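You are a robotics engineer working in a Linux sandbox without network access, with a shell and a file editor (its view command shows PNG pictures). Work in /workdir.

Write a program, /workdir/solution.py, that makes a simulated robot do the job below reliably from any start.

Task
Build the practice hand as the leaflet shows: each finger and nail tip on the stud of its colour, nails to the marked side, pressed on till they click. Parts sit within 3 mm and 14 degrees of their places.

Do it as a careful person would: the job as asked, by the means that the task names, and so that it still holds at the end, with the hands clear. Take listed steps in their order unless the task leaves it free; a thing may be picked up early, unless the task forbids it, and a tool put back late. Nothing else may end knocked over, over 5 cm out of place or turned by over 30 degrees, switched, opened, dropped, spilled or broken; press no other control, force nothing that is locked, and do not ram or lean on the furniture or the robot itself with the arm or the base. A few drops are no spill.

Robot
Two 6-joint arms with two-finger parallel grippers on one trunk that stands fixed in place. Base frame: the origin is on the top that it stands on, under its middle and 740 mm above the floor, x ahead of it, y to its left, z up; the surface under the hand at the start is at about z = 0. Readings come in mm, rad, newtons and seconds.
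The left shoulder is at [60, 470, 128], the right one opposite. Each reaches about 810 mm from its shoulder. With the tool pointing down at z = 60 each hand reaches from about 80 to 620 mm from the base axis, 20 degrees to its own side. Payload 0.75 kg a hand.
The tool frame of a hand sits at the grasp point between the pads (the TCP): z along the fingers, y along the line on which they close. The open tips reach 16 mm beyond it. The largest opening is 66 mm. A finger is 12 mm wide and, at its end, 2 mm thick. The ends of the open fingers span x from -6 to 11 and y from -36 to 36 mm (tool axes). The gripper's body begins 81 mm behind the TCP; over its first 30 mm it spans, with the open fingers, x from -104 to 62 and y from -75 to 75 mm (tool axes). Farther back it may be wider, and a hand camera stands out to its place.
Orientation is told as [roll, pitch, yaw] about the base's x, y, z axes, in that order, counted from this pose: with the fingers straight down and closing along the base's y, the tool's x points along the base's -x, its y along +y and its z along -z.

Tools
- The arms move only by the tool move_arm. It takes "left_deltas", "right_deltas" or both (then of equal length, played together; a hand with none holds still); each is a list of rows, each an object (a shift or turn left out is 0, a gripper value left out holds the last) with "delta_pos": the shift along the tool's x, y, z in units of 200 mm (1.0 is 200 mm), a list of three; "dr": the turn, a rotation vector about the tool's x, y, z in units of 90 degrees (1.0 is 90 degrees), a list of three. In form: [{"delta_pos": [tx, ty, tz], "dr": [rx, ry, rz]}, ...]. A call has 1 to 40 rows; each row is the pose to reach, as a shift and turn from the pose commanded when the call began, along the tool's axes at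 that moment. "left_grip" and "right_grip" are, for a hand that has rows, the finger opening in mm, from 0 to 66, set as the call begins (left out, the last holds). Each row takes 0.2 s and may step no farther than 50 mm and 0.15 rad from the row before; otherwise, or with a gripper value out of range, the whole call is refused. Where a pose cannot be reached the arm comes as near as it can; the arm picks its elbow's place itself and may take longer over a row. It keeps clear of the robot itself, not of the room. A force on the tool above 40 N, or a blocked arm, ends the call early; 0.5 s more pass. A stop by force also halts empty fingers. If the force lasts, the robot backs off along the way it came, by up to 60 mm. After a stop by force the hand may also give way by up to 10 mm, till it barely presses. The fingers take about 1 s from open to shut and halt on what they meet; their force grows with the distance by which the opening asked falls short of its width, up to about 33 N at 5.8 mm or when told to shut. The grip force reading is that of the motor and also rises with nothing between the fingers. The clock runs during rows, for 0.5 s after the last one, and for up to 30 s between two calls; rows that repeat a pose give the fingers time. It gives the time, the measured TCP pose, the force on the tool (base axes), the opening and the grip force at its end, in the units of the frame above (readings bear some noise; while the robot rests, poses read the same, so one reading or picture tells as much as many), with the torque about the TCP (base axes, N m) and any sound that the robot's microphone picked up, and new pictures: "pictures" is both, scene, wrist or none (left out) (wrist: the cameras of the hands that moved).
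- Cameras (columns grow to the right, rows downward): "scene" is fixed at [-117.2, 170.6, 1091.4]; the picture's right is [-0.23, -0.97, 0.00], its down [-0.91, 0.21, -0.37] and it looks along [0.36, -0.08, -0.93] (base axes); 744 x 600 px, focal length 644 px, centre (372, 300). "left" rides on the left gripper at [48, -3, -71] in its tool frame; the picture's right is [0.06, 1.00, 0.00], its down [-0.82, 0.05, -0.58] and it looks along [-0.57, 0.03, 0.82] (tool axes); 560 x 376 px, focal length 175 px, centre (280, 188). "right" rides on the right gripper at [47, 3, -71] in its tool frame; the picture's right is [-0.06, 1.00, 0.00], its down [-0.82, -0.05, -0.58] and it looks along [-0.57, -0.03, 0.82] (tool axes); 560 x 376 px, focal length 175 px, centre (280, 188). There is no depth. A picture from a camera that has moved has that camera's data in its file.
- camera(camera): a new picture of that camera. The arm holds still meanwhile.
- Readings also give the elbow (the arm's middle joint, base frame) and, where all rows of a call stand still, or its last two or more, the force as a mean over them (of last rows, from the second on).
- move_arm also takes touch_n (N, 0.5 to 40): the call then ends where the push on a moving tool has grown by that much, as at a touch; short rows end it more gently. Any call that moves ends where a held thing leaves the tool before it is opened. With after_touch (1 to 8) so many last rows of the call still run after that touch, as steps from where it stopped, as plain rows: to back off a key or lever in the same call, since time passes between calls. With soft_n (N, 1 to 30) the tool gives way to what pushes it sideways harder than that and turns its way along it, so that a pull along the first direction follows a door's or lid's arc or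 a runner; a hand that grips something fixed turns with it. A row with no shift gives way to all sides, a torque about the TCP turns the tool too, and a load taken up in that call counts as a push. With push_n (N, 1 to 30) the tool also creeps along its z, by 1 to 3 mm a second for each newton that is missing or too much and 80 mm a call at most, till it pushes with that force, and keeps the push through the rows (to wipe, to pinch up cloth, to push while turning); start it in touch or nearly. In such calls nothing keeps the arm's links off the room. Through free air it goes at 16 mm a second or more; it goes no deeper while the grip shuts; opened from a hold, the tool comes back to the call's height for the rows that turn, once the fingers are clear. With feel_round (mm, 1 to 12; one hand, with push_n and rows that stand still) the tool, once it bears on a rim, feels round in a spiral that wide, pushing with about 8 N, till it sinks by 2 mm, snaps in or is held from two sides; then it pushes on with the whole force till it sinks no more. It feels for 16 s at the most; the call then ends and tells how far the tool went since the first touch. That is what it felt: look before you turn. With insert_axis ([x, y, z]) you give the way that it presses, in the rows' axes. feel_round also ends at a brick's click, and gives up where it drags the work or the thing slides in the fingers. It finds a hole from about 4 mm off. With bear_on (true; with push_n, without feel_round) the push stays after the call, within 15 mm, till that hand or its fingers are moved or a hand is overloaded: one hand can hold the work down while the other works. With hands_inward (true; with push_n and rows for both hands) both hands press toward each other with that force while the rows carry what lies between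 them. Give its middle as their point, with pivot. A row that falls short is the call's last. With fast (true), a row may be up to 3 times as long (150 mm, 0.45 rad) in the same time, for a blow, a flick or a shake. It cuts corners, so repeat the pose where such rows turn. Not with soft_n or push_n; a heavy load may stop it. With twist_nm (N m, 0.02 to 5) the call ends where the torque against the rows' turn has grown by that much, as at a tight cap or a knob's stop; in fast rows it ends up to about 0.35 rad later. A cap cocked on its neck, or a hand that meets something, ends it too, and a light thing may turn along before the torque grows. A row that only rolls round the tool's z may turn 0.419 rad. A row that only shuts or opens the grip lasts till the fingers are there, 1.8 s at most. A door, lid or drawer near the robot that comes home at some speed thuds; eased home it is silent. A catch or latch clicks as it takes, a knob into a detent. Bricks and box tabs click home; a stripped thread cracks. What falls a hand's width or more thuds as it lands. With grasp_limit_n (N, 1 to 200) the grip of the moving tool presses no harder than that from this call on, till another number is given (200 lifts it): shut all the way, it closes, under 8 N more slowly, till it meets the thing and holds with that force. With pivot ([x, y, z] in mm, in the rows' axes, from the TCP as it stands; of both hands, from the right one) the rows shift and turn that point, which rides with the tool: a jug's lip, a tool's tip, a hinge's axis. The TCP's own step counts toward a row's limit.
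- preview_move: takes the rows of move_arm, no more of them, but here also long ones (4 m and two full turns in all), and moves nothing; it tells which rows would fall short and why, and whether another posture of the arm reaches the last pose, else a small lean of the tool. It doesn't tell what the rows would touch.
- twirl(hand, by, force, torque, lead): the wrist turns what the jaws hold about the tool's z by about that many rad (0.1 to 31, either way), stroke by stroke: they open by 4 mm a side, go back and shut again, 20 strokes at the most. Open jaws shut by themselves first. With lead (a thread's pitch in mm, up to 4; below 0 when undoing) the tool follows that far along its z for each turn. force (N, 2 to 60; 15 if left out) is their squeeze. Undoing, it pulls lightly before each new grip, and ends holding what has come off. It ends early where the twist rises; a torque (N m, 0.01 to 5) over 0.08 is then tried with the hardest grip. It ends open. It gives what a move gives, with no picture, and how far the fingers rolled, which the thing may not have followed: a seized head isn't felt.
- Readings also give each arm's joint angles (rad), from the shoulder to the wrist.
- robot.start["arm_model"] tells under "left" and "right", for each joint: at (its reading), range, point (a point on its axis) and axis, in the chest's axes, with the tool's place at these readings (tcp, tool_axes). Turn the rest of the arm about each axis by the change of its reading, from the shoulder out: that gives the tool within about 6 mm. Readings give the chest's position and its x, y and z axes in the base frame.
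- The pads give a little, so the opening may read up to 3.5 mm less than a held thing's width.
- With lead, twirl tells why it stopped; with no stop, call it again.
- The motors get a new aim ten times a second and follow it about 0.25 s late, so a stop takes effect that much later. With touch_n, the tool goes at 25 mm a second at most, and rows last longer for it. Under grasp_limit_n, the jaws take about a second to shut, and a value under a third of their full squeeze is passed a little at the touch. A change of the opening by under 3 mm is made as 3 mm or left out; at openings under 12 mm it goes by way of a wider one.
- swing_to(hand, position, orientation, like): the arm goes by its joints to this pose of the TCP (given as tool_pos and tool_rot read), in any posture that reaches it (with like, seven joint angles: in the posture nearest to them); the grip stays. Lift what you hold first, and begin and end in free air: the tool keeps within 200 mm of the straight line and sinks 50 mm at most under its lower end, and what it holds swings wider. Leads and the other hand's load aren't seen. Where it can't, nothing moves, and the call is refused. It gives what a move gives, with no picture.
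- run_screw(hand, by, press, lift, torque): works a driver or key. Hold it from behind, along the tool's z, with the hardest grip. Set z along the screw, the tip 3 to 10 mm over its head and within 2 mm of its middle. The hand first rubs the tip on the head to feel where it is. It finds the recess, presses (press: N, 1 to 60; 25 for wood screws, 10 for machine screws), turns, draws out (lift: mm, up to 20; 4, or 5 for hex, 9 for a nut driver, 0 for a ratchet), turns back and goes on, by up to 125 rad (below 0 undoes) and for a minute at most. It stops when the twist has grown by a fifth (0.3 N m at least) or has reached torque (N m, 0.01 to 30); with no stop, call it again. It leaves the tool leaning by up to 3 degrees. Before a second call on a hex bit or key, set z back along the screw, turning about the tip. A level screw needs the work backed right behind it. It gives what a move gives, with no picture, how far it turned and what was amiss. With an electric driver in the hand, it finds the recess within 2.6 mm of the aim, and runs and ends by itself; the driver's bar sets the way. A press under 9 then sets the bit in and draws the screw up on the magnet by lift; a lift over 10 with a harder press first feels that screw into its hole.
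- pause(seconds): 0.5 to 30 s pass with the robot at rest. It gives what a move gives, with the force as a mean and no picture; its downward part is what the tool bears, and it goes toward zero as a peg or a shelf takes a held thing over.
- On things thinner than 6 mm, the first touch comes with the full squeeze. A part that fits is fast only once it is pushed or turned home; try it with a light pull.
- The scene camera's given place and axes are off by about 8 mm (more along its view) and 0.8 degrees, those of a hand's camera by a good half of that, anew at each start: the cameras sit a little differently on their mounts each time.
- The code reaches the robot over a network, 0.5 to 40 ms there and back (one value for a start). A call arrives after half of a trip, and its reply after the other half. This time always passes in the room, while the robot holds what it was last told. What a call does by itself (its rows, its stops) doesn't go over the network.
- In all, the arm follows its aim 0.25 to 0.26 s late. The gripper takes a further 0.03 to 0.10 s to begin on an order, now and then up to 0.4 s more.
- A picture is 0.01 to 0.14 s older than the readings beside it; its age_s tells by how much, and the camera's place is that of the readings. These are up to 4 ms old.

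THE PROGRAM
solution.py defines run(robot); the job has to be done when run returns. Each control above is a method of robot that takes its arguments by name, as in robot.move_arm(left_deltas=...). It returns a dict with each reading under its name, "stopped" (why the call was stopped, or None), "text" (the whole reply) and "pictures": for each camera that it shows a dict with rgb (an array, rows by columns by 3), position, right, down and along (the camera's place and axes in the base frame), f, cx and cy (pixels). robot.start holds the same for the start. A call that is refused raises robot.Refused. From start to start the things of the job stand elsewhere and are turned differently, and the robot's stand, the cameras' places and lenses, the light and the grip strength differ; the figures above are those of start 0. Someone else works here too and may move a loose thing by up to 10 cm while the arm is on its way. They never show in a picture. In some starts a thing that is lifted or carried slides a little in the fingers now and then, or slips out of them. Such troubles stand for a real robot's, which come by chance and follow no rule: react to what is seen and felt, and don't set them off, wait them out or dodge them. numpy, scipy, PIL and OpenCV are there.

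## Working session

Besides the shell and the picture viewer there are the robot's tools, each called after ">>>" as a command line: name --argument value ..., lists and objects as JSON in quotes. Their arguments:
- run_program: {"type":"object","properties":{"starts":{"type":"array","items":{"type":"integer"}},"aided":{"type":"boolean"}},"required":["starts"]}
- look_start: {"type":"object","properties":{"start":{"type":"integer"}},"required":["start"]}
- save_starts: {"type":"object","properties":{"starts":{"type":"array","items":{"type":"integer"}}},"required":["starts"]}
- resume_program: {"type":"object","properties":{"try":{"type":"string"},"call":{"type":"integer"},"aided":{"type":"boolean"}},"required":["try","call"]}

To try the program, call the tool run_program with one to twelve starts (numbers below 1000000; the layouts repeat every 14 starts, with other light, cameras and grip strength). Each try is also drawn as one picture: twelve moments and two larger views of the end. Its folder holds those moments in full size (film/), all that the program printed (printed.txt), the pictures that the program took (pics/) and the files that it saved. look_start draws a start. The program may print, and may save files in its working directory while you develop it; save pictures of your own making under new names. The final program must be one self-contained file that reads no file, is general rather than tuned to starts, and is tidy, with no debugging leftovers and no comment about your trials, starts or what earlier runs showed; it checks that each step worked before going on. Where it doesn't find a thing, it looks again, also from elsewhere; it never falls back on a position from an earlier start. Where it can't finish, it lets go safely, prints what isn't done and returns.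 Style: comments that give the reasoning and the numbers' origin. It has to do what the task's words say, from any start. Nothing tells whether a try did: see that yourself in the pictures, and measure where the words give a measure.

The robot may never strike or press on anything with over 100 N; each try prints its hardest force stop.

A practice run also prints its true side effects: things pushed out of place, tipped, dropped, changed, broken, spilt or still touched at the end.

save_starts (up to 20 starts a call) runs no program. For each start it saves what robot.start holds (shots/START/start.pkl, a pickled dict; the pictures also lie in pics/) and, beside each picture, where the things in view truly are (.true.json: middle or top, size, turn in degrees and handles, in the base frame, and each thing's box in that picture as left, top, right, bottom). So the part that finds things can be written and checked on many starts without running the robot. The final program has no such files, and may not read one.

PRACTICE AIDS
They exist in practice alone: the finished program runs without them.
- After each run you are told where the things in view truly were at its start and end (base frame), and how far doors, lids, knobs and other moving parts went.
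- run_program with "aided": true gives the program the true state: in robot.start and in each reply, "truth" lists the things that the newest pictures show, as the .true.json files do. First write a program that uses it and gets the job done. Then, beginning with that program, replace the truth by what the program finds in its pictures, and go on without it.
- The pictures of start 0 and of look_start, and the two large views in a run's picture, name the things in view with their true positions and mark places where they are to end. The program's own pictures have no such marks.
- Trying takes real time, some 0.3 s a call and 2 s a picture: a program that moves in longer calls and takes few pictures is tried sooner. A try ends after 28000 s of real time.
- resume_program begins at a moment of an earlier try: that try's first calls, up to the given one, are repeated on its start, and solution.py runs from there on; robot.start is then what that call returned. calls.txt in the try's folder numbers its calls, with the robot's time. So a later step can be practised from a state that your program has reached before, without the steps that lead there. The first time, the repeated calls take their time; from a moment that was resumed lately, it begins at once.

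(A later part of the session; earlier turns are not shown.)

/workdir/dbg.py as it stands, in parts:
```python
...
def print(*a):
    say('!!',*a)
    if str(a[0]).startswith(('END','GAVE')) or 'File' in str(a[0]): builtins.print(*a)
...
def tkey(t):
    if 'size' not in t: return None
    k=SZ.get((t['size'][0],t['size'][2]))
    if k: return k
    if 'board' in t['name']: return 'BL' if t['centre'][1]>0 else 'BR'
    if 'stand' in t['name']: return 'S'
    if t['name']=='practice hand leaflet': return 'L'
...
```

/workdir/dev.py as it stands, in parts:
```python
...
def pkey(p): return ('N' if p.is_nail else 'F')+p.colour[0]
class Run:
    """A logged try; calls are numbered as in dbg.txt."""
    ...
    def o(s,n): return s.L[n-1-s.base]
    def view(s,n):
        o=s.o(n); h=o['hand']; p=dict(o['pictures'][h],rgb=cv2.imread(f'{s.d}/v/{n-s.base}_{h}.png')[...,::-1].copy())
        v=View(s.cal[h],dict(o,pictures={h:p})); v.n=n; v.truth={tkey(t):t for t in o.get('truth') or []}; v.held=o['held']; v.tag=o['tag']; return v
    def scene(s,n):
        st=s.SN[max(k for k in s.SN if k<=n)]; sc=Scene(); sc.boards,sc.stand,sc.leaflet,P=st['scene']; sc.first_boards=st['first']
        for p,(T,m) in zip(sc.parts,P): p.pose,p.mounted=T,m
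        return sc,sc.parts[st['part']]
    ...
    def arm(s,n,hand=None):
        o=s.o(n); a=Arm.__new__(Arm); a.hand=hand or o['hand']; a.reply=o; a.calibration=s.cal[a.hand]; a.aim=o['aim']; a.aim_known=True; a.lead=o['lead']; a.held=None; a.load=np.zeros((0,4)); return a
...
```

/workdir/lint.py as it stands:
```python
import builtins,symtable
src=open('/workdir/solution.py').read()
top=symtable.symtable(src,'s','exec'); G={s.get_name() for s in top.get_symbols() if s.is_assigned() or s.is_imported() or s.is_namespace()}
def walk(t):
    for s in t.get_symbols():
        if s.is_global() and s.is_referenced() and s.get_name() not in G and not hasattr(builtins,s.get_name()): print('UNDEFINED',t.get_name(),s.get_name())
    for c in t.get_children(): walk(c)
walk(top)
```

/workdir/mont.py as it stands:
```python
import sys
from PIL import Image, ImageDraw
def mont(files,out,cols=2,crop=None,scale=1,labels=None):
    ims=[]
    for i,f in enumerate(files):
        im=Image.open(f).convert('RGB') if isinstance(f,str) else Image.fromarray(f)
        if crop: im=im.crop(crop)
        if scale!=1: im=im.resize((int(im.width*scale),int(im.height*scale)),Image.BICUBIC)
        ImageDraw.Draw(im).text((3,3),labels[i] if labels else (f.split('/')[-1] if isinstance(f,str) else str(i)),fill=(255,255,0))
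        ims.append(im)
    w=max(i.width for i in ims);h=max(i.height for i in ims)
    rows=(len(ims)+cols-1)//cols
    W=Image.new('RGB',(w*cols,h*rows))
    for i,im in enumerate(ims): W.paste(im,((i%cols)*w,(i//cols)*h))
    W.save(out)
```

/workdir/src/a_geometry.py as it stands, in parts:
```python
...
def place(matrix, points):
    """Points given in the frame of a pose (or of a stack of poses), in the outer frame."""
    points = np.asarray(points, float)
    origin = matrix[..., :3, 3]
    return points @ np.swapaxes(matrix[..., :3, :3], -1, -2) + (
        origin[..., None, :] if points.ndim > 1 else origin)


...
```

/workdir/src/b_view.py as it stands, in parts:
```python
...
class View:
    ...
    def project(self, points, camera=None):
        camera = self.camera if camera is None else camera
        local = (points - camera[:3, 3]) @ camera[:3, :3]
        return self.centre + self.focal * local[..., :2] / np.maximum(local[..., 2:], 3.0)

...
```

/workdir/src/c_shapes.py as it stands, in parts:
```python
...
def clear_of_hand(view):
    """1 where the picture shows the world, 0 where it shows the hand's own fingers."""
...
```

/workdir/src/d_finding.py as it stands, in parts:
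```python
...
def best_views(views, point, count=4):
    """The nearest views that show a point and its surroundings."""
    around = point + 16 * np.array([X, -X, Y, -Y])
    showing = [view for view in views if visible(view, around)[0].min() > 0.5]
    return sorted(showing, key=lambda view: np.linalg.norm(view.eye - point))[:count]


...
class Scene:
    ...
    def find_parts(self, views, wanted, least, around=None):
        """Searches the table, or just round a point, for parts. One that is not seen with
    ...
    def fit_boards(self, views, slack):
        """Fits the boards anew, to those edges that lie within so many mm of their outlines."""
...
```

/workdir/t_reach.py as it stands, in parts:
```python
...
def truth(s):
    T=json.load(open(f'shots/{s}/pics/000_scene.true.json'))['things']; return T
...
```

```bash
cd /workdir; sed -i "s/    if 'stand' in t\['name'\]: return 'S'/    if t['name']=='practice hand stand': return 'S'/" mklay.py dbg.py; cat > t_calls.py <<'E'
from dev import *
R=Run(sys.argv[1])
for n in range(int(sys.argv[2]),int(sys.argv[3])+1):
    a=R.arm(n); o=a.reply; T=a.tool
    print(n,o['tag'],o['hand'][0],'rows',o['rows'],'tip',place(T,[3.5,0,16.2]).round(1),'F',np.array(o[a.hand+'_force']),'w',a.opening,'lead',(o['lead']*1e3).round(0),o['options'])
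E
python3 t_calls.py 019_start20 127 141; show(){ awk -F'[# ]' -v a=$2 -v b=$3 '$2>=a && $2<=b' runs/019_start$1/dbg.txt | cut -c1-150 | sed 's/  */ /g'; echo; }; show 22 130 181; show 23 689 735
```

```text
127 slide l rows 20 tip [203.7 313.7  71.6] F [ 3.8 -1.   0.5] w 0.0 lead [-4.  8.  8.  2. -2. -4.] {'left_grip': 0.0}
128 slide l rows 20 tip [168.9 290.8  46.1] F [ 1.2 -0.5  1.9] w 0.0 lead [-4.  8.  8.  2. -2. -4.] {'left_grip': 0.0}
129 slide l rows 1 tip [168.7 291.   44.9] F [ 0.9 -0.2  1.9] w 0.0 lead [-4.  8.  8.  2. -2. -4.] {'left_grip': 0.0}
130 slide l rows 1 tip [167.9 290.3  31.1] F [0.4 0.4 1.7] w 0.0 lead [-4.  8.  8. -2. -2. -4.] {}
131 slide l rows 1 tip [168.  289.8  29.3] F [ 0.9 -0.3  1.6] w 0.0 lead [-4. 14.  8.  2. -6. -8.] {}
132 slide l rows 1 tip [168.7 290.8  29.5] F [-0.1  3.9 -0.1] w 0.0 lead [ -4.  14.  -7.   8.   2. -12.] {}
133 slide l rows 3 tip [167.4 290.4  15.8] F [-2.3  0.8 10. ] w 0.0 lead [ 4.  8.  8. -2. -2.  4.] {}
134 slide l rows 1 tip [167.4 290.4  15.7] F [-3.9  1.8 14.7] w 0.0 lead [ 9. 11.  8.  2. -9. 11.] {}
135 slide l rows 1 tip [167.4 290.4  15.7] F [-8.7  5.  17.5] w 0.0 lead [  9.  14.   8.   9. -15.  -3.] {}
136 slide l rows 1 tip [167.5 290.4  15.7] F [-10.6   7.6  24.4] w 0.0 lead [  9.  16.   8.  16. -21. -13.] {}
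137 slide l rows 1 tip [168.8 289.8  15.8] F [ 0.5  0.3 -0.3] w 0.0 lead [0. 0. 0. 0. 0. 0.] {}
138 recover l rows 0 tip [168.6 289.3  15.8] F [-0.1 -0.6  0.3] w 0.0 lead [0. 0. 0. 0. 0. 0.] {}
139 recover l rows 1 tip [168.6 289.3  15.9] F [-1.4  1.4  0.5] w 8.0 lead [0. 0. 0. 0. 0. 0.] {'grasp_limit_n': 200, 'left_grip': 24.0}
140 recover l rows 3 tip [168.1 290.8  52.6] F [-0.3 -1.1 -7.7] w 8.4 lead [ 0. -8. -8.  0.  2.  0.] {}
141 inspect Fg l rows 6 tip [246.7 361.2  42.9] F [-2.1  1.2 -0.3] w 66.0 lead [ 4.  8. -8.  2.  2. -4.] {'left_grip': 66.0}
#130 MOUNTED Fy TRUE [1.3 0.5 0. ] tilt 0 yaw 2 real t=1248
#130 == inspect Fg
#134 inspect Fg 0.74 [127. 349. 9.] tilt 90 ERR [ 2.5 1.2 -0.3] tilt 0
#134 move Fg None True
#134 eased 8.4
#134 slide [ 63.9 291.9 18.2] [ 64. 268.9 18.2]
#137 in [-0.4 0. 0.5] [-0.4, -0.9, 3.7]
#138 slid [-0. 3. 0.8] [-0.5, 9.1, 11.1]
#148 board off plan [-0.9 -1.6] -0.2 total [ -0.3 -18.8] -0.1 ERR [-0.3 1. ]
#148 == inspect Fg
#152 inspect Fg 0.74 [126. 348. 9.] tilt 90 ERR [ 2.1 0.9 -0.3] tilt 0
#152 move Fg 6.9 True
#152 plan left lean 60 pinch [-0.8 -0. 33.3] open+6 roll -0
#152 !! The green finger: the left arm finds no clear way.
#154 == inspect Fg
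#158 inspect Fg 0.75 [126. 349. 9.] tilt 90 ERR [ 2.1 1.2 -0.3] tilt 0
#158 move Fg 8.0 True
#158 eased 2.4
#158 slide [ 64.3 272.8 18.2] [ 73.9 252.4 18.2]
#161 in [ 0.2 -0.3 0.4] [1.0, 1.4, 11.2]
#162 slid [-2.4 2.2 0.7] [-4.2, 9.1, 11.4]
#171 board off plan [-0.3 -1.1] 0.4 total [ 6.3 -35.5] -1.3 ERR [0.3 0.4]
#171 == inspect Fg
#175 inspect Fg 0.75 [127. 349. 9.] tilt 90 ERR [ 2.3 1.1 -0.3] tilt -0
#175 move Fg 1.5 True
#175 plan left lean 52 pinch [-0.2 -0. 33.4] open+14 roll 0
#175 !! The green finger: the left arm finds no clear way.
#177 == inspect Fg
#181 inspect Fg 0.89 [126. 349. 9.] tilt 90 ERR [ 1.3 1.7 -0.3] tilt 0
#181 move Fg 2.2 True
#181 plan left lean 52 pinch [-0.2 0. 33.4] open+14 roll 0
#181 !! The green finger: the left arm finds no clear way.

#689 == mount Nb
#691 held 0.78 w 14.9 foot [1. 0.2 1. ] turn [1.4 1.6 6.7] [ 0.9 0.1 -0.1] tilt 0 yaw -5
#693 held 0.85 w 14.9 foot [0.3 0.1 0.1] turn [0.5 2.1 2.2] [ 0.7 0.2 -0.1] tilt -2 yaw -7
#693 stand 0.88 moved [-1. -3.7 0.7] -6.1 [151.4 29.8 1.7] -1.9 ERR [0.9 0. 1.7] 1.4
#693 seat [-0.2 0.1 0. ]
#693 !! The blue nail tip: it has shifted too far in the jaws.
#693 target [ 196. -146. 20.]
#695 held 0.82 w 14.9 foot [0.1 0.2 0.8] turn [-0.9 1.2 -3.2] [ 2.8 1.5 -1.4] tilt -4 yaw -3
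#701 down [0.1 2.2 0.4] [-0.1, -1.9, 0.4]
#703 == inspect Nb
#708 inspect Nb 1.04 [ 216. -130. 18.] tilt 0 ERR [ 20.9 17.3 -20.6] tilt 0 yaw -17
#708 move Nb 1.3 True
#708 plan right lean -0 pinch [ 0. 0. 16.] open+14 roll 0
#711 hover -0.9 [0.8 1.1 0. ]
#711 !! The blue nail tip: it is not where it was.
#713 == inspect Nb
#718 inspect Nb 1.09 [ 215. -131. 19.] tilt 0 ERR [ 20.3 16.2 -20.4] tilt 0 yaw -21
#718 move Nb 3.3 True
#718 plan right lean 20 pinch [ 0. 0. 13.] open+14 roll 0
#722 hover -0.94 [0.8 2.4 0. ]
#722 !! The blue nail tip: it is not where it was.
#724 == inspect Nb
#729 inspect Nb 0.59 [ 196. -142. 27.] tilt 99 ERR [ 1.6 4.8 -12.3] tilt 99 yaw -165
#729 move Nb 2.8 True
#729 plan right lean 52 pinch [-0.6 -1. 12. ] open+14 roll -0
#732 hover -0.49 [ 2.4 -0.2 0. ]
#732 !! The blue nail tip: it is not where it was.
#734 == inspect Nb
```

```bash
cd /workdir; cat > t_insp.py <<'E'
from dev import *
ims=[]
for a in sys.argv[1:]:
    s,n=a.split(':'); n=int(n); R=Run(s if '_' in s else '019_start'+s); ns=[k for k in R.pics if k<=n][-2:]; sc,p=R.scene(n-1); V=[R.view(k) for k in ns]
    mid=place(p.pose,p.middle); t=[v.truth[pkey(p)] for v in V if pkey(p) in v.truth]
    sc.fit_boards(V,5); sc.find_parts(V,[p],0.1,mid)
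    print(a,pkey(p),'was',mid,'true',t and (place(R.W,t[0]['centre']),t[0]['tilt']),'found',None if p.pose is None else (place(p.pose,p.middle),p.score),'views',len(best_views(V,mid)))
    for v in V:
        im=(v.rgb*(0.5+0.5*clear_of_hand(v))[...,None]).astype(np.uint8); cv2.circle(im,tuple(np.int32(v.project(mid))),3,(255,0,0),1); ims.append(im)
mont(ims,'v/a.png',cols=2)
E
python3 t_insp.py 23:708 23:773 16:825 22:425
```

```text
23:708 Nb was [ 196.  -146.    38.5] true (array([ 194.68, -147.21,   39.  ]), 0) found (array([ 215.62, -129.93,   18.44]), np.float32(1.0427433)) views 1
23:773 Nb was [ 196.  -146.    38.5] true (array([ 193.67, -146.22,   39.  ]), 0) found (array([ 194.88, -147.77,   38.48]), np.float32(0.66412723)) views 1
16:825 Ny was [268. -92.  19.] true (array([260.83, -85.01,  19.  ]), 0) found None views 1
22:425 Nr was [  16. -164.   41.] true (array([  17.43, -162.81,   41.  ]), 0) found (array([ -23.86, -106.55,    7.57]), np.float32(0.9905334)) views 2
```

View /workdir/v/a.png

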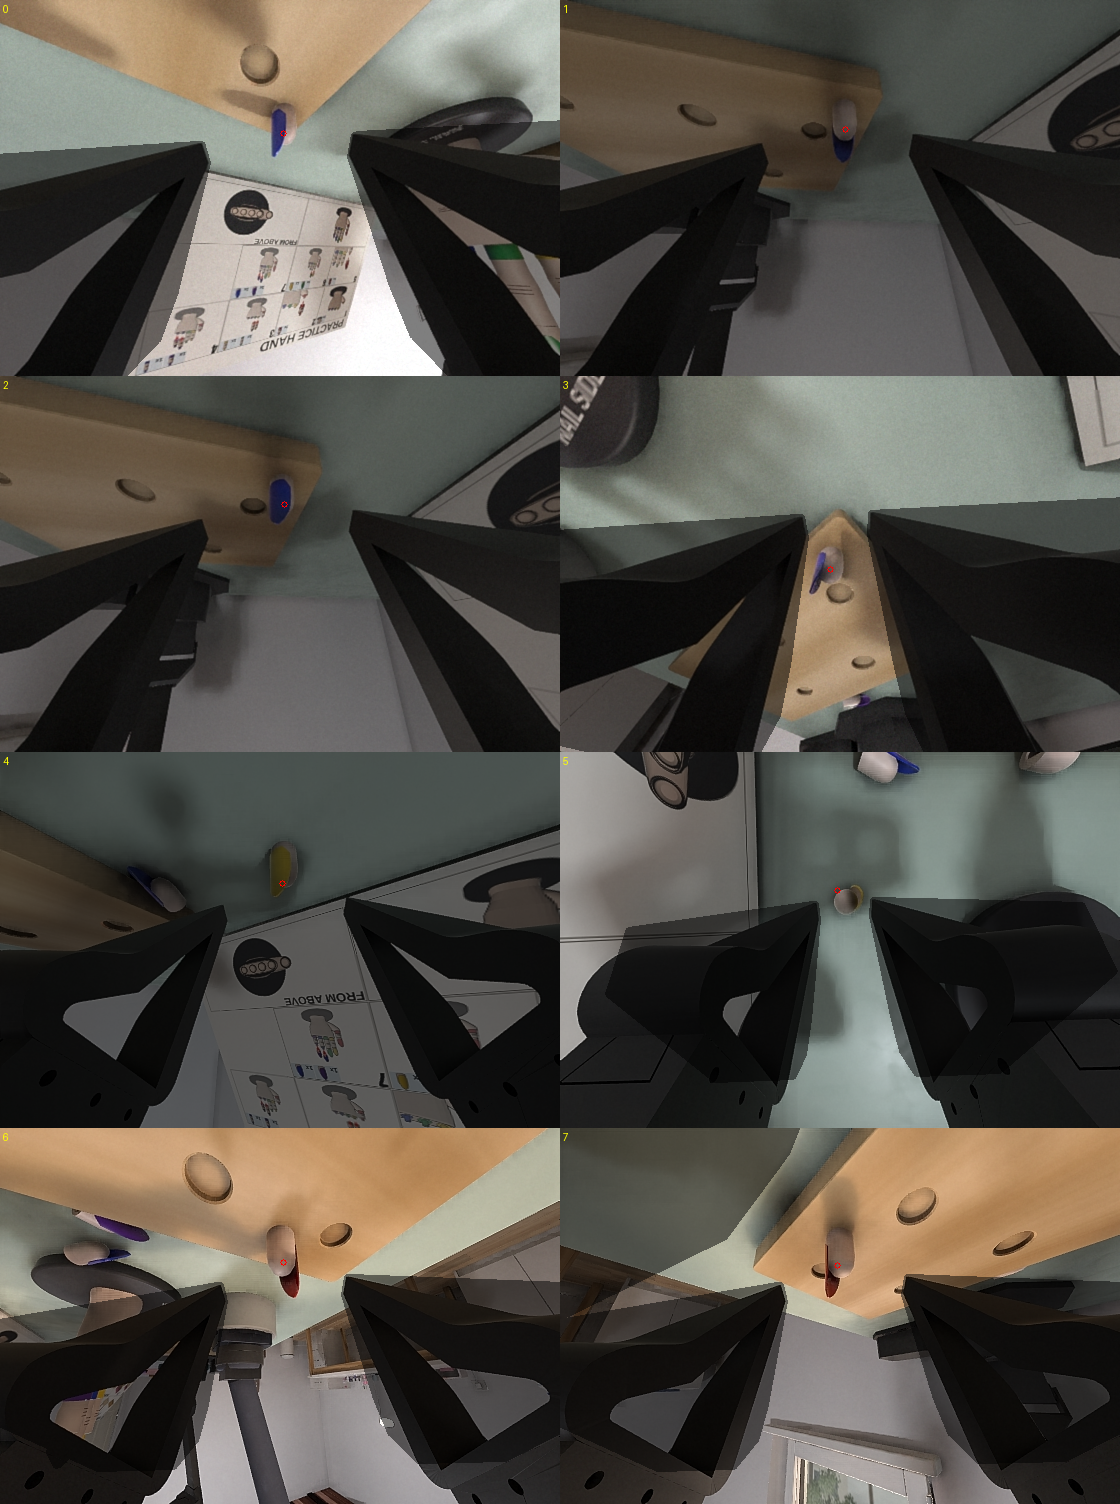

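```bash
cd /workdir && ls && wc -l src/*.py && cat build.sh ed.py
```

```text
__pycache__
build.sh
cache_cal0.pkl
cache_cal006_1.pkl
cache_cal006_4.pkl
cache_cal006_6.pkl
cache_cal006_7.pkl
cache_cal015_0.pkl
cache_cal015_1.pkl
cache_cal015_11.pkl
cache_cal015_12.pkl
cache_cal015_13.pkl
cache_cal015_2.pkl
cache_cal015_3.pkl
cache_cal015_5.pkl
cache_cal015_8.pkl
cache_cal015_9.pkl
cache_cal1.pkl
cache_cal2.pkl
cache_cal3.pkl
cache_cal4.pkl
cache_cal5.pkl
cache_cal6.pkl
cache_cal7.pkl
cache_parts0.pkl
cache_parts1.pkl
cache_parts11.pkl
cache_parts12.pkl
cache_parts13.pkl
cache_parts2.pkl
cache_parts3.pkl
cache_parts5.pkl
cache_parts8.pkl
cache_parts9.pkl
cache_sc015_0.pkl
cache_sc015_1.pkl
cache_sc015_11.pkl
cache_sc015_12.pkl
cache_sc015_13.pkl
cache_sc015_2.pkl
cache_sc015_3.pkl
cache_sc015_5.pkl
cache_sc015_8.pkl
cache_sc015_9.pkl
cal0.py
cal1.pkl
cal1.py
cal2.py
cal3.py
cal_s0.py
calx.txt
dbg.py
dev.py
ed.py
exp
kin.py
layouts.pkl
lint.py
mkcache.py
mklay.py
mkres.py
mont.py
pics
runs
shots
show.py
solution.py
src
start0
t_apex.py
t_b.py
t_c2.py
t_c3.py
t_cal.py
t_calls.py
t_cr.py
t_crease.py
t_f2.py
t_fake.py
t_find.py
t_geo.py
t_geo2.py
t_h.py
t_h2.py
t_h3.py
t_h4.py
t_h5.py
t_i.py
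t_insp.py
t_j.py
t_map.py
t_miss.py
t_miss2.py
t_moved.py
t_plan.py
t_press.py
t_prev.py
t_reach.py
t_show.py
t_spin.py
t_st.py
t_st2.py
t_w.py
t_y.py
v
xlib.py
zoom.py
   139 src/a_geometry.py
   269 src/b_view.py
   232 src/c_shapes.py
   380 src/d_finding.py
   180 src/e_room.py
   181 src/f_arm.py
   183 src/g_looking.py
   230 src/h_planning.py
   271 src/i_building.py
  2065 total
#!/bin/bash
# build.sh dev [extra.py] | final
cd /workdir
if [ "$1" = final ]; then cat src/*.py | grep -v '#dbg' | python3 -c "import sys;print(sys.stdin.read().rstrip())" > solution.py
else cat src/*.py dbg.py $2 > solution.py; fi
python3 -m py_compile solution.py && wc -l solution.py
python3 lint.py
def edit(f,*pairs):
    s=open('/workdir/src/'+f).read()
    for a,b in pairs:
        if isinstance(a,tuple): i=s.index(a[0]); j=s.index(a[1],i) if a[1] else len(s); s=s[:i]+b+s[j:]
        else:
            assert a in s,(f,a); s=s.replace(a,b)
    open('/workdir/src/'+f,'w').write(s)
```

```bash
cd /workdir && cat src/a_geometry.py src/b_view.py
```

```text
"""Builds the practice hand: five fingers onto the stand, then a nail tip onto each finger.

Units are mm, rad and N; a pose is a 4x4 matrix in the base frame.
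"""
import collections
import copy
import itertools

import cv2
import numpy as np
from scipy.optimize import least_squares
from scipy.spatial.transform import Rotation

# --------------------------------------------------------------------------------------
# Poses and the arm's kinematics
# --------------------------------------------------------------------------------------

X, Y, UP = np.eye(3)
DEG = np.pi / 180
SIDE = {"left": 1, "right": -1}
POINTING_DOWN = np.diag([-1.0, 1.0, -1.0])  # the tool's axes at orientation [0, 0, 0]

# Link lengths as robot.start["arm_model"] gives them. Here the joints
# of both arms are counted the same way round, and the elbow from its right angle.
SHOULDER = {hand: np.array([60.0, 470.0 * side, 128.0]) for hand, side in SIDE.items()}
UPPER_ARM, FOREARM, HAND_LENGTH = np.array([60.0, 0.0, 300.0]), 300.0, 200.0


def unit(v):
    return v / max(np.linalg.norm(v), 1e-9)


def wrap(angle):
    return (angle + np.pi) % (2 * np.pi) - np.pi


def heading(angle):
    return np.array([np.cos(angle), np.sin(angle), 0.0])


def bearing(v):
    return np.arctan2(v[1], v[0])


def turn(vector):
    """Rotation matrix of a rotation vector."""
    return cv2.Rodrigues(np.asarray(vector, float))[0]


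def turn_vector(matrix):
    return Rotation.from_matrix(matrix[:3, :3]).as_rotvec()


def pose(position=(0, 0, 0), rotation=np.eye(3)):
    matrix = np.eye(4)
    matrix[:3, :3], matrix[:3, 3] = rotation, position
    return matrix


def inverse(matrix):
    return pose(-matrix[:3, :3].T @ matrix[:3, 3], matrix[:3, :3].T)


def place(matrix, points):
    """Points given in the frame of a pose (or of a stack of poses), in the outer frame."""
    points = np.asarray(points, float)
    origin = matrix[..., :3, 3]
    return points @ np.swapaxes(matrix[..., :3, :3], -1, -2) + (
        origin[..., None, :] if points.ndim > 1 else origin)


def shifted(matrix, shift):
    moved = np.array(matrix)
    moved[..., :3, 3] += shift
    return moved


def flat_pose(x, y, yaw, z=0.0):
    return pose((x, y, z), turn(yaw * UP))


def blend(start, end, share):
    """The pose that lies a share of the way along the straight line between two poses."""
    spin = turn_vector(end[:3, :3] @ start[:3, :3].T)
    return pose(start[:3, 3] + share * (end - start)[:3, 3], turn(share * spin) @ start[:3, :3])


def about_axis(axis, angles, offset):
    i, j = (axis + 1) % 3, (axis + 2) % 3
    frames = np.zeros(np.shape(angles) + (4, 4))
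    frames[..., axis, axis] = frames[..., 3, 3] = 1
    frames[..., i, i] = frames[..., j, j] = np.cos(angles)
    frames[..., j, i], frames[..., i, j] = np.sin(angles), -np.sin(angles)
    frames[..., :3, 3] = offset
    return frames


FLANGE_TO_TOOL = pose((HAND_LENGTH, 0, 0), [[0, 0, 1], [0, 1, 0], [-1, 0, 0]])


def link_frames(hand, joints):
    """Frames of the upper arm, the forearm, the wrist and the tool, for (..., 6) joints."""
    q = np.moveaxis(np.asarray(joints, float), -1, 0)
    upper = about_axis(2, q[0], SHOULDER[hand]) @ about_axis(1, q[1], 0)
    fore = upper @ about_axis(1, q[2], UPPER_ARM) @ about_axis(0, q[3], 0)
    wrist = fore @ about_axis(1, q[4], FOREARM * X)
    return upper, fore, wrist, wrist @ about_axis(0, q[5], 0) @ FLANGE_TO_TOOL


def solve_joints(hand, tool):
    """Joints (elbow up, wrist bent down) for (..., 4, 4) tool poses; NaN out of reach."""
    wrist = tool[..., :3, 3] - HAND_LENGTH * tool[..., :3, 2] - SHOULDER[hand]
    swing = np.arctan2(wrist[..., 1], wrist[..., 0])
    out, high = np.hypot(wrist[..., 0], wrist[..., 1]), wrist[..., 2]
    span, upper = np.hypot(out, high), np.linalg.norm(UPPER_ARM)
    cosine = (upper ** 2 + span ** 2 - FOREARM ** 2) / (2 * upper * span)
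    rise = np.arctan2(high, out) + np.arccos(np.where(abs(cosine) <= 1, cosine, np.nan))
    shoulder = np.arctan2(UPPER_ARM[2], UPPER_ARM[0]) - rise
    pitch = -np.arctan2(high - upper * np.sin(rise), out - upper * np.cos(rise))
    fore = about_axis(2, swing, 0) @ about_axis(1, pitch, 0)
    rest = np.swapaxes(fore, -1, -2) @ tool @ inverse(FLANGE_TO_TOOL)
    return np.stack([swing, shoulder, pitch - shoulder,
                     np.arctan2(rest[..., 1, 0], -rest[..., 2, 0]),
                     np.arccos(np.clip(rest[..., 0, 0], -1, 1)),
                     np.arctan2(rest[..., 0, 1], rest[..., 0, 2])], -1)


def read_tool(reply, hand):
    """The tool's pose as the motors tell it."""
    spin = Rotation.from_euler("xyz", reply[hand + "_tool_rot"]).as_matrix()
    return pose(reply[hand + "_tool_pos"], spin @ POINTING_DOWN)


def read_camera(picture):
    """A hand camera's pose (x right, y down, z along the view) as the motors tell it."""
    axes = np.stack([picture["right"], picture["down"], picture["along"]], 1)
    return pose(picture["position"], Rotation.from_matrix(axes).as_matrix())


# --------------------------------------------------------------------------------------
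# Pictures, and the calibration of the arms from them
# --------------------------------------------------------------------------------------

class Calibration:
    """How one arm truly stands when its motors read given angles.

    The error is described by 17 numbers: a zero offset for each joint, a shift and a tilt
    of the arm's base, and a shift and a turn of the camera on its mount.
    """

    # Likely size of each number: the readings are "2 to 6 degrees and some millimetres"
    # off, mostly in the wrist; a camera sits about 4 mm and 0.5 degrees off its given place.
    SPREAD = np.r_[np.array([0.7, 0.5, 0.5, 3, 3, 3]) * DEG, 2, 2, 1.5, 0.3 * DEG, 0.3 * DEG,
                   3, 3, 3, [0.4 * DEG] * 3]

    def __init__(self, hand, given_mount):
        self.hand, self.given_mount = hand, given_mount
        self.table_chroma = np.zeros(2)
        self.set(np.zeros(17))

    def set(self, scaled):
        self.scaled = np.array(scaled)
        numbers = self.scaled * self.SPREAD
        foot = SHOULDER[self.hand] * [1, 1, 0]
        self.offsets = numbers[:6]
        self.base = pose(foot + numbers[6:9], turn([*numbers[9:11], 0])) @ pose(-foot)
        self.mount = shifted(self.given_mount @ pose(rotation=turn(numbers[14:])), numbers[11:14])

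    def frames(self, joints):
        return [self.base @ frame for frame in link_frames(self.hand, joints + self.offsets)]

    def tool(self, joints):
        return self.base @ link_frames(self.hand, joints + self.offsets)[3]

    def joints(self, tool):
        return wrap(solve_joints(self.hand, inverse(self.base) @ tool) - self.offsets)


def log_chroma(rgb, blur):
    """log(R/G) and log(B/G), which shade and exposure leave nearly alone, and brightness."""
    smooth = cv2.GaussianBlur(rgb.astype(np.float32), (0, 0), blur) + 3
    return np.log(smooth[..., ::2] / smooth[..., 1:2]), smooth.max(2)


def sample(image, pixels):
    """An image's values at (n, 2) or (n, m, 2) pixel positions; (0, 0) is its corner."""
    grid = np.asarray(pixels, np.float32).reshape(len(pixels), -1, 2) - 0.5
    values = cv2.remap(image, grid[..., 0], grid[..., 1], cv2.INTER_LINEAR,
                       borderMode=cv2.BORDER_REPLICATE)
    return values.reshape(np.shape(pixels)[:-1] + image.shape[2:])


class View:
    """One picture of a hand camera, with the arm's joints and opening at that moment."""

    def __init__(self, calibration, reply):
        picture = reply["pictures"][calibration.hand]
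        self.calibration, self.rgb = calibration, picture["rgb"]
        self.focal, self.centre = picture["f"], np.array([picture["cx"], picture["cy"]])
        self.size = np.array(self.rgb.shape[1::-1])
        self.opening = reply[calibration.hand + "_grip_width"]
        self.joints = solve_joints(calibration.hand,
                                   read_camera(picture) @ inverse(calibration.given_mount))
        self.raw_chroma, self.brightness = log_chroma(self.rgb, 0.6)
        self.update()

    def update(self):
        """Takes over the calibration as it now stands."""
        self.tool = self.calibration.tool(self.joints)
        self.camera = self.tool @ self.calibration.mount
        self.eye = self.camera[:3, 3]
        # Counted from the table's colour, which takes out the camera's colour cast.
        self.chroma = self.raw_chroma - self.calibration.table_chroma.astype(np.float32)
        self.masks = {}
        return self

    def project(self, points, camera=None):
        camera = self.camera if camera is None else camera
        local = (points - camera[:3, 3]) @ camera[:3, :3]
        return self.centre + self.focal * local[..., :2] / np.maximum(local[..., 2:], 3.0)

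    def local_rays(self, pixels):
        flat = (np.asarray(pixels, float) - self.centre) / self.focal
        rays = np.concatenate([flat, np.ones_like(flat[..., :1])], -1)
        return rays / np.linalg.norm(rays, axis=-1, keepdims=True)

    def rays(self, pixels):
        return self.local_rays(pixels) @ self.camera[:3, :3].T

    def on_plane(self, pixels, height):
        """Where the rays through these pixels meet the level plane at that height."""
        rays = self.rays(pixels)
        return self.eye + rays * (height - self.eye[2]) / np.minimum(rays[..., 2:], -0.02)


# The boards, measured in the hand cameras' pictures; their frame is on the table.
BOARD_HALF, BOARD_TOP = np.array([120.0, 85.0]), 20.0
BOARD_HOLES = np.array([[-45, -40], [40, -40], [0, 40], [80, 40], [-80, 40]], float)
WOOD = np.array([0.26, -0.19], np.float32)  # chroma, counted from the table's
# The corners of the wide open fingers' ends in the tool's frame, as the cameras see them.
TIP_CORNERS = np.array([[x, y, 16.2] for y in (-33, 33) for x in (8.6, -1.6)])


def table_chroma(views):
    """The table's colour: of the two commonest ones below the hand, the less red one."""
    grid = np.mgrid[2:150:3, 2:558:3][::-1].reshape(2, -1).T
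    values = []
    for view in views:
        x, y, _ = view.on_plane(grid, 0.0).T
        inside = grid[(x > -40) & (x < 330) & (abs(y) < 380)]
        values.append(view.raw_chroma[inside[:, 1], inside[:, 0]][
            view.brightness[inside[:, 1], inside[:, 0]] > 70])
    values = np.concatenate(values)
    # Table and wood are told apart as the pair of colours that lies WOOD apart.
    counts, edges, _ = np.histogram2d(*values.T, bins=120, range=[[-0.6, 0.6]] * 2)
    counts = cv2.GaussianBlur(counts, (0, 0), 2.5)
    paired = counts * np.roll(counts, -np.round(WOOD * 100).astype(int), (0, 1))
    peak = edges[list(np.unravel_index(paired.argmax(), paired.shape))]
    return np.median(values[np.linalg.norm(values - peak, axis=1) < 0.07], 0)


def tip_corners(views):
    """Pixels of TIP_CORNERS. The fingers are what stays dark in all the pictures."""
    bright = np.percentile([view.brightness for view in views], 85, axis=0).astype(np.float32)
    box = np.ones((9, 9), np.uint8)
    low, high = cv2.erode(bright, box), cv2.dilate(bright, box)
    dark = np.where(high - low > 45, (high + low) / 2, 100) - bright
    dark = (cv2.resize(dark, None, fx=4, fy=4, interpolation=cv2.INTER_CUBIC) > 0)
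    dark = cv2.morphologyEx(dark.astype(np.uint8), cv2.MORPH_OPEN, box)
    outlines = cv2.findContours(dark, cv2.RETR_EXTERNAL, cv2.CHAIN_APPROX_NONE)[0]
    points = (np.concatenate([o[:, 0] for o in outlines if len(o) > 1000]) + 0.5) / 4
    expected = views[0].project(TIP_CORNERS, views[0].calibration.given_mount)
    corners = []
    for upper, inward in zip(expected[::2], (1, -1)):
        near = points[np.linalg.norm(points - upper, axis=1) < 28]
        offsets = points - near[np.argmax(near @ [0.4 * inward, -1])]
        across, down = -inward * offsets[:, 0], offsets[:, 1]
        # From the upper corner, one long edge runs outward; the finger's end runs some
        # 15 px down to the lower corner, where the other long edge begins.
        lines = []
        for edge in ((across > 5) & (across < 50) & (abs(down - 0.37 * across) < 9),
                     (down > 2.5) & (down < 11) & (across < 1.5) & (across > -8),
                     (down > 22) & (down < 75) & (abs(across + 9 - 0.38 * down) < 9)):
            fit = cv2.fitLine(points[edge].astype(np.float32), cv2.DIST_HUBER, 0.3, 0.01, 0.01)
            dx, dy, x, y = fit.ravel()
            lines.append([dy, -dx, dy * x - dx * y])
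        corners += [np.linalg.solve(pair[:, :2], pair[:, 2])
                    for pair in (np.array(lines[:2]), np.array(lines[1:]))]
    return np.array(corners)


def board_edges(view):
    """Pixels where a board borders on the table, as {hand: pixels} by the board's side."""
    woodiness = cv2.GaussianBlur(view.chroma @ (WOOD / (WOOD @ WOOD)), (0, 0), 0.5)
    wood = (woodiness > 0.5) & (view.chroma[..., 1] < -0.08) & (view.brightness > 35)
    wood = cv2.morphologyEx(wood.astype(np.uint8), cv2.MORPH_OPEN, np.ones((3, 3), np.uint8))
    green, found = view.rgb[..., 1].astype(np.float32), {}
    for outline in cv2.findContours(wood, cv2.RETR_EXTERNAL, cv2.CHAIN_APPROX_NONE)[0]:
        points = outline[:, 0] + 0.5
        if cv2.contourArea(outline) < 600:
            continue
        # The floor and the furniture are wooden too, but lie farther off and spread wider.
        flat = view.on_plane(points, BOARD_TOP)
        x, y, _ = middle = np.median(flat, 0)
        if not (-60 < x < 400 and 60 < abs(y) < 450
                and np.percentile(np.linalg.norm(flat - middle, axis=1), 85) < 240):
            continue
        along = np.roll(points, -4, 0) - np.roll(points, 4, 0)
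        outward = along[:, ::-1] * [-1, 1] / (np.linalg.norm(along, axis=1)[:, None] + 1e-6)
        steps = np.arange(-3, 4.1, 0.5)
        lines = points[:, None] + steps[:, None] * outward[:, None]
        profile = sample(woodiness, lines)
        inner, outer = profile[:, :2].mean(1), profile[:, -2:].mean(1)
        share = (profile - outer[:, None]) / np.maximum(inner - outer, 0.1)[:, None]
        edge = points + (steps[0] + 0.5 * (share.clip(0, 1).sum(1) - 0.5))[:, None] * outward
        good = ((np.linalg.norm(sample(view.chroma, lines[:, 0]) - WOOD, axis=1) < 0.16)
                & (np.linalg.norm(sample(view.chroma, lines[:, -1]), axis=1) < 0.09)
                & (sample(green, lines[:, -1]) > 0.75 * sample(green, lines[:, 0]))
                & (abs(edge - view.size / 2) < view.size / 2 - 6).all(1))
        hand = "left" if y > 0 else "right"
        if good.sum() > max(40, 3 * len(found.get(hand, ()))):
            found[hand] = edge[good][::3]
    return found


def outline_distance(rays, camera, board):
    """Angle by which rays (in the camera's frame) pass outside a board's outline."""
    local = inverse(board) @ camera
    eye, rays = local[:3, 3], rays @ local[:3, :3].T
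    normals = []
    for axis, sign in itertools.product((0, 1), (1, -1)):
        beyond = sign * eye[axis] - BOARD_HALF[axis]
        # A side that faces the camera shows its lower edge, one that faces away its upper.
        normal = np.array([0.0, 0.0, -beyond])
        normal[axis] = sign * (eye[2] - (0.0 if beyond > 0 else BOARD_TOP))
        normals.append(unit(normal))
    return (rays @ np.array(normals).T).max(1)


def outlines_in(views):
    """(view, the board's side, pixels) for each board that shows in each view."""
    return [(view, side, pixels) for view in views for side, pixels in board_edges(view).items()]


def fit_outlines(outlines, boards, tolerance, tips=None, firmness=0.3):
    """One robust fit of the boards' poses; tolerance is in pixels. The calibrations in
    tips, {calibration: tip_corners}, are fitted too. Firmness holds the boards to their
    given poses in what the pictures leave open. Returns the boards and the cost."""
    tips = tips or {}
    outlines = [(view, side, view.local_rays(pixels)) for view, side, pixels in outlines if side in boards]
    if not outlines:
        return boards, np.inf
    joints, lens, split = np.array([view.joints for view, _, _ in outlines]), outlines[0][0], 17 * len(tips)

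    def moved(numbers):
        shifts = numbers[split:].reshape(-1, 3) * [10, 10, 0.1]
        return {side: board @ flat_pose(*shift) for (side, board), shift in zip(boards.items(), shifts)}

    def residuals(numbers):
        rest, cameras, frames = [numbers[:split], firmness * numbers[split:]], {}, moved(numbers)
        for i, (calibration, corners) in enumerate(tips.items()):
            calibration.set(numbers[17 * i:17 * i + 17])
            cameras[calibration] = calibration.tool(joints) @ calibration.mount
            rest.append(2 * (lens.project(TIP_CORNERS, calibration.mount) - corners).ravel())
        miss = lens.focal / tolerance * np.concatenate([
            outline_distance(rays, cameras[view.calibration][i] if tips else view.camera, frames[side])
            for i, (view, side, rays) in enumerate(outlines)])
        # Cauchy's loss; neighbouring pixels err together, hence the low weight.
        return np.concatenate([0.7 * np.sign(miss) * np.sqrt(np.log1p(miss ** 2))] + rest)

    start = np.concatenate([calibration.scaled for calibration in tips] + [np.zeros(3 * len(boards))])
    result = least_squares(residuals, start, max_nfev=25, ftol=1e-4)
    residuals(result.x)
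    return moved(result.x), result.cost


def calibrate(calibrations, views):
    """Fits the arms' errors and the boards' places to the boards' outlines in all views.

    Returns {hand: the board's pose}, or nothing if a board was not found.
    """
    tips, boards = {}, {}
    for hand, calibration in calibrations.items():
        own = [view for view in views if view.calibration is calibration]
        calibration.table_chroma, tip = table_chroma(own), {calibration: tip_corners(own)}
        outlines = [outline for outline in outlines_in(view.update() for view in own) if outline[1] == hand]
        if len(outlines) < 3:
            return {}
        x, y, _ = np.concatenate([view.on_plane(pixels, BOARD_TOP) for view, _, pixels in outlines]).mean(0)
        trials = []
        for yaw in (0.0, np.pi / 3, -np.pi / 3):
            calibration.set(np.zeros(17))
            board = {hand: flat_pose(x, y, yaw)}
            for tolerance in (15, 4):
                board, cost = fit_outlines(outlines, board, tolerance, tip)
            trials.append((cost, board, calibration.scaled))
        _, board, scaled = min(trials, key=lambda trial: trial[0])
        calibration.set(scaled)
        boards.update(fit_outlines(outlines, board, 1.0, tip)[0])
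        tips.update(tip)
    outlines = outlines_in(view.update() for view in views)
    for tolerance in (3.0, 0.6):
        boards, _ = fit_outlines(outlines, boards, tolerance, tips)
    for view in views:
        view.update()
    return boards
```

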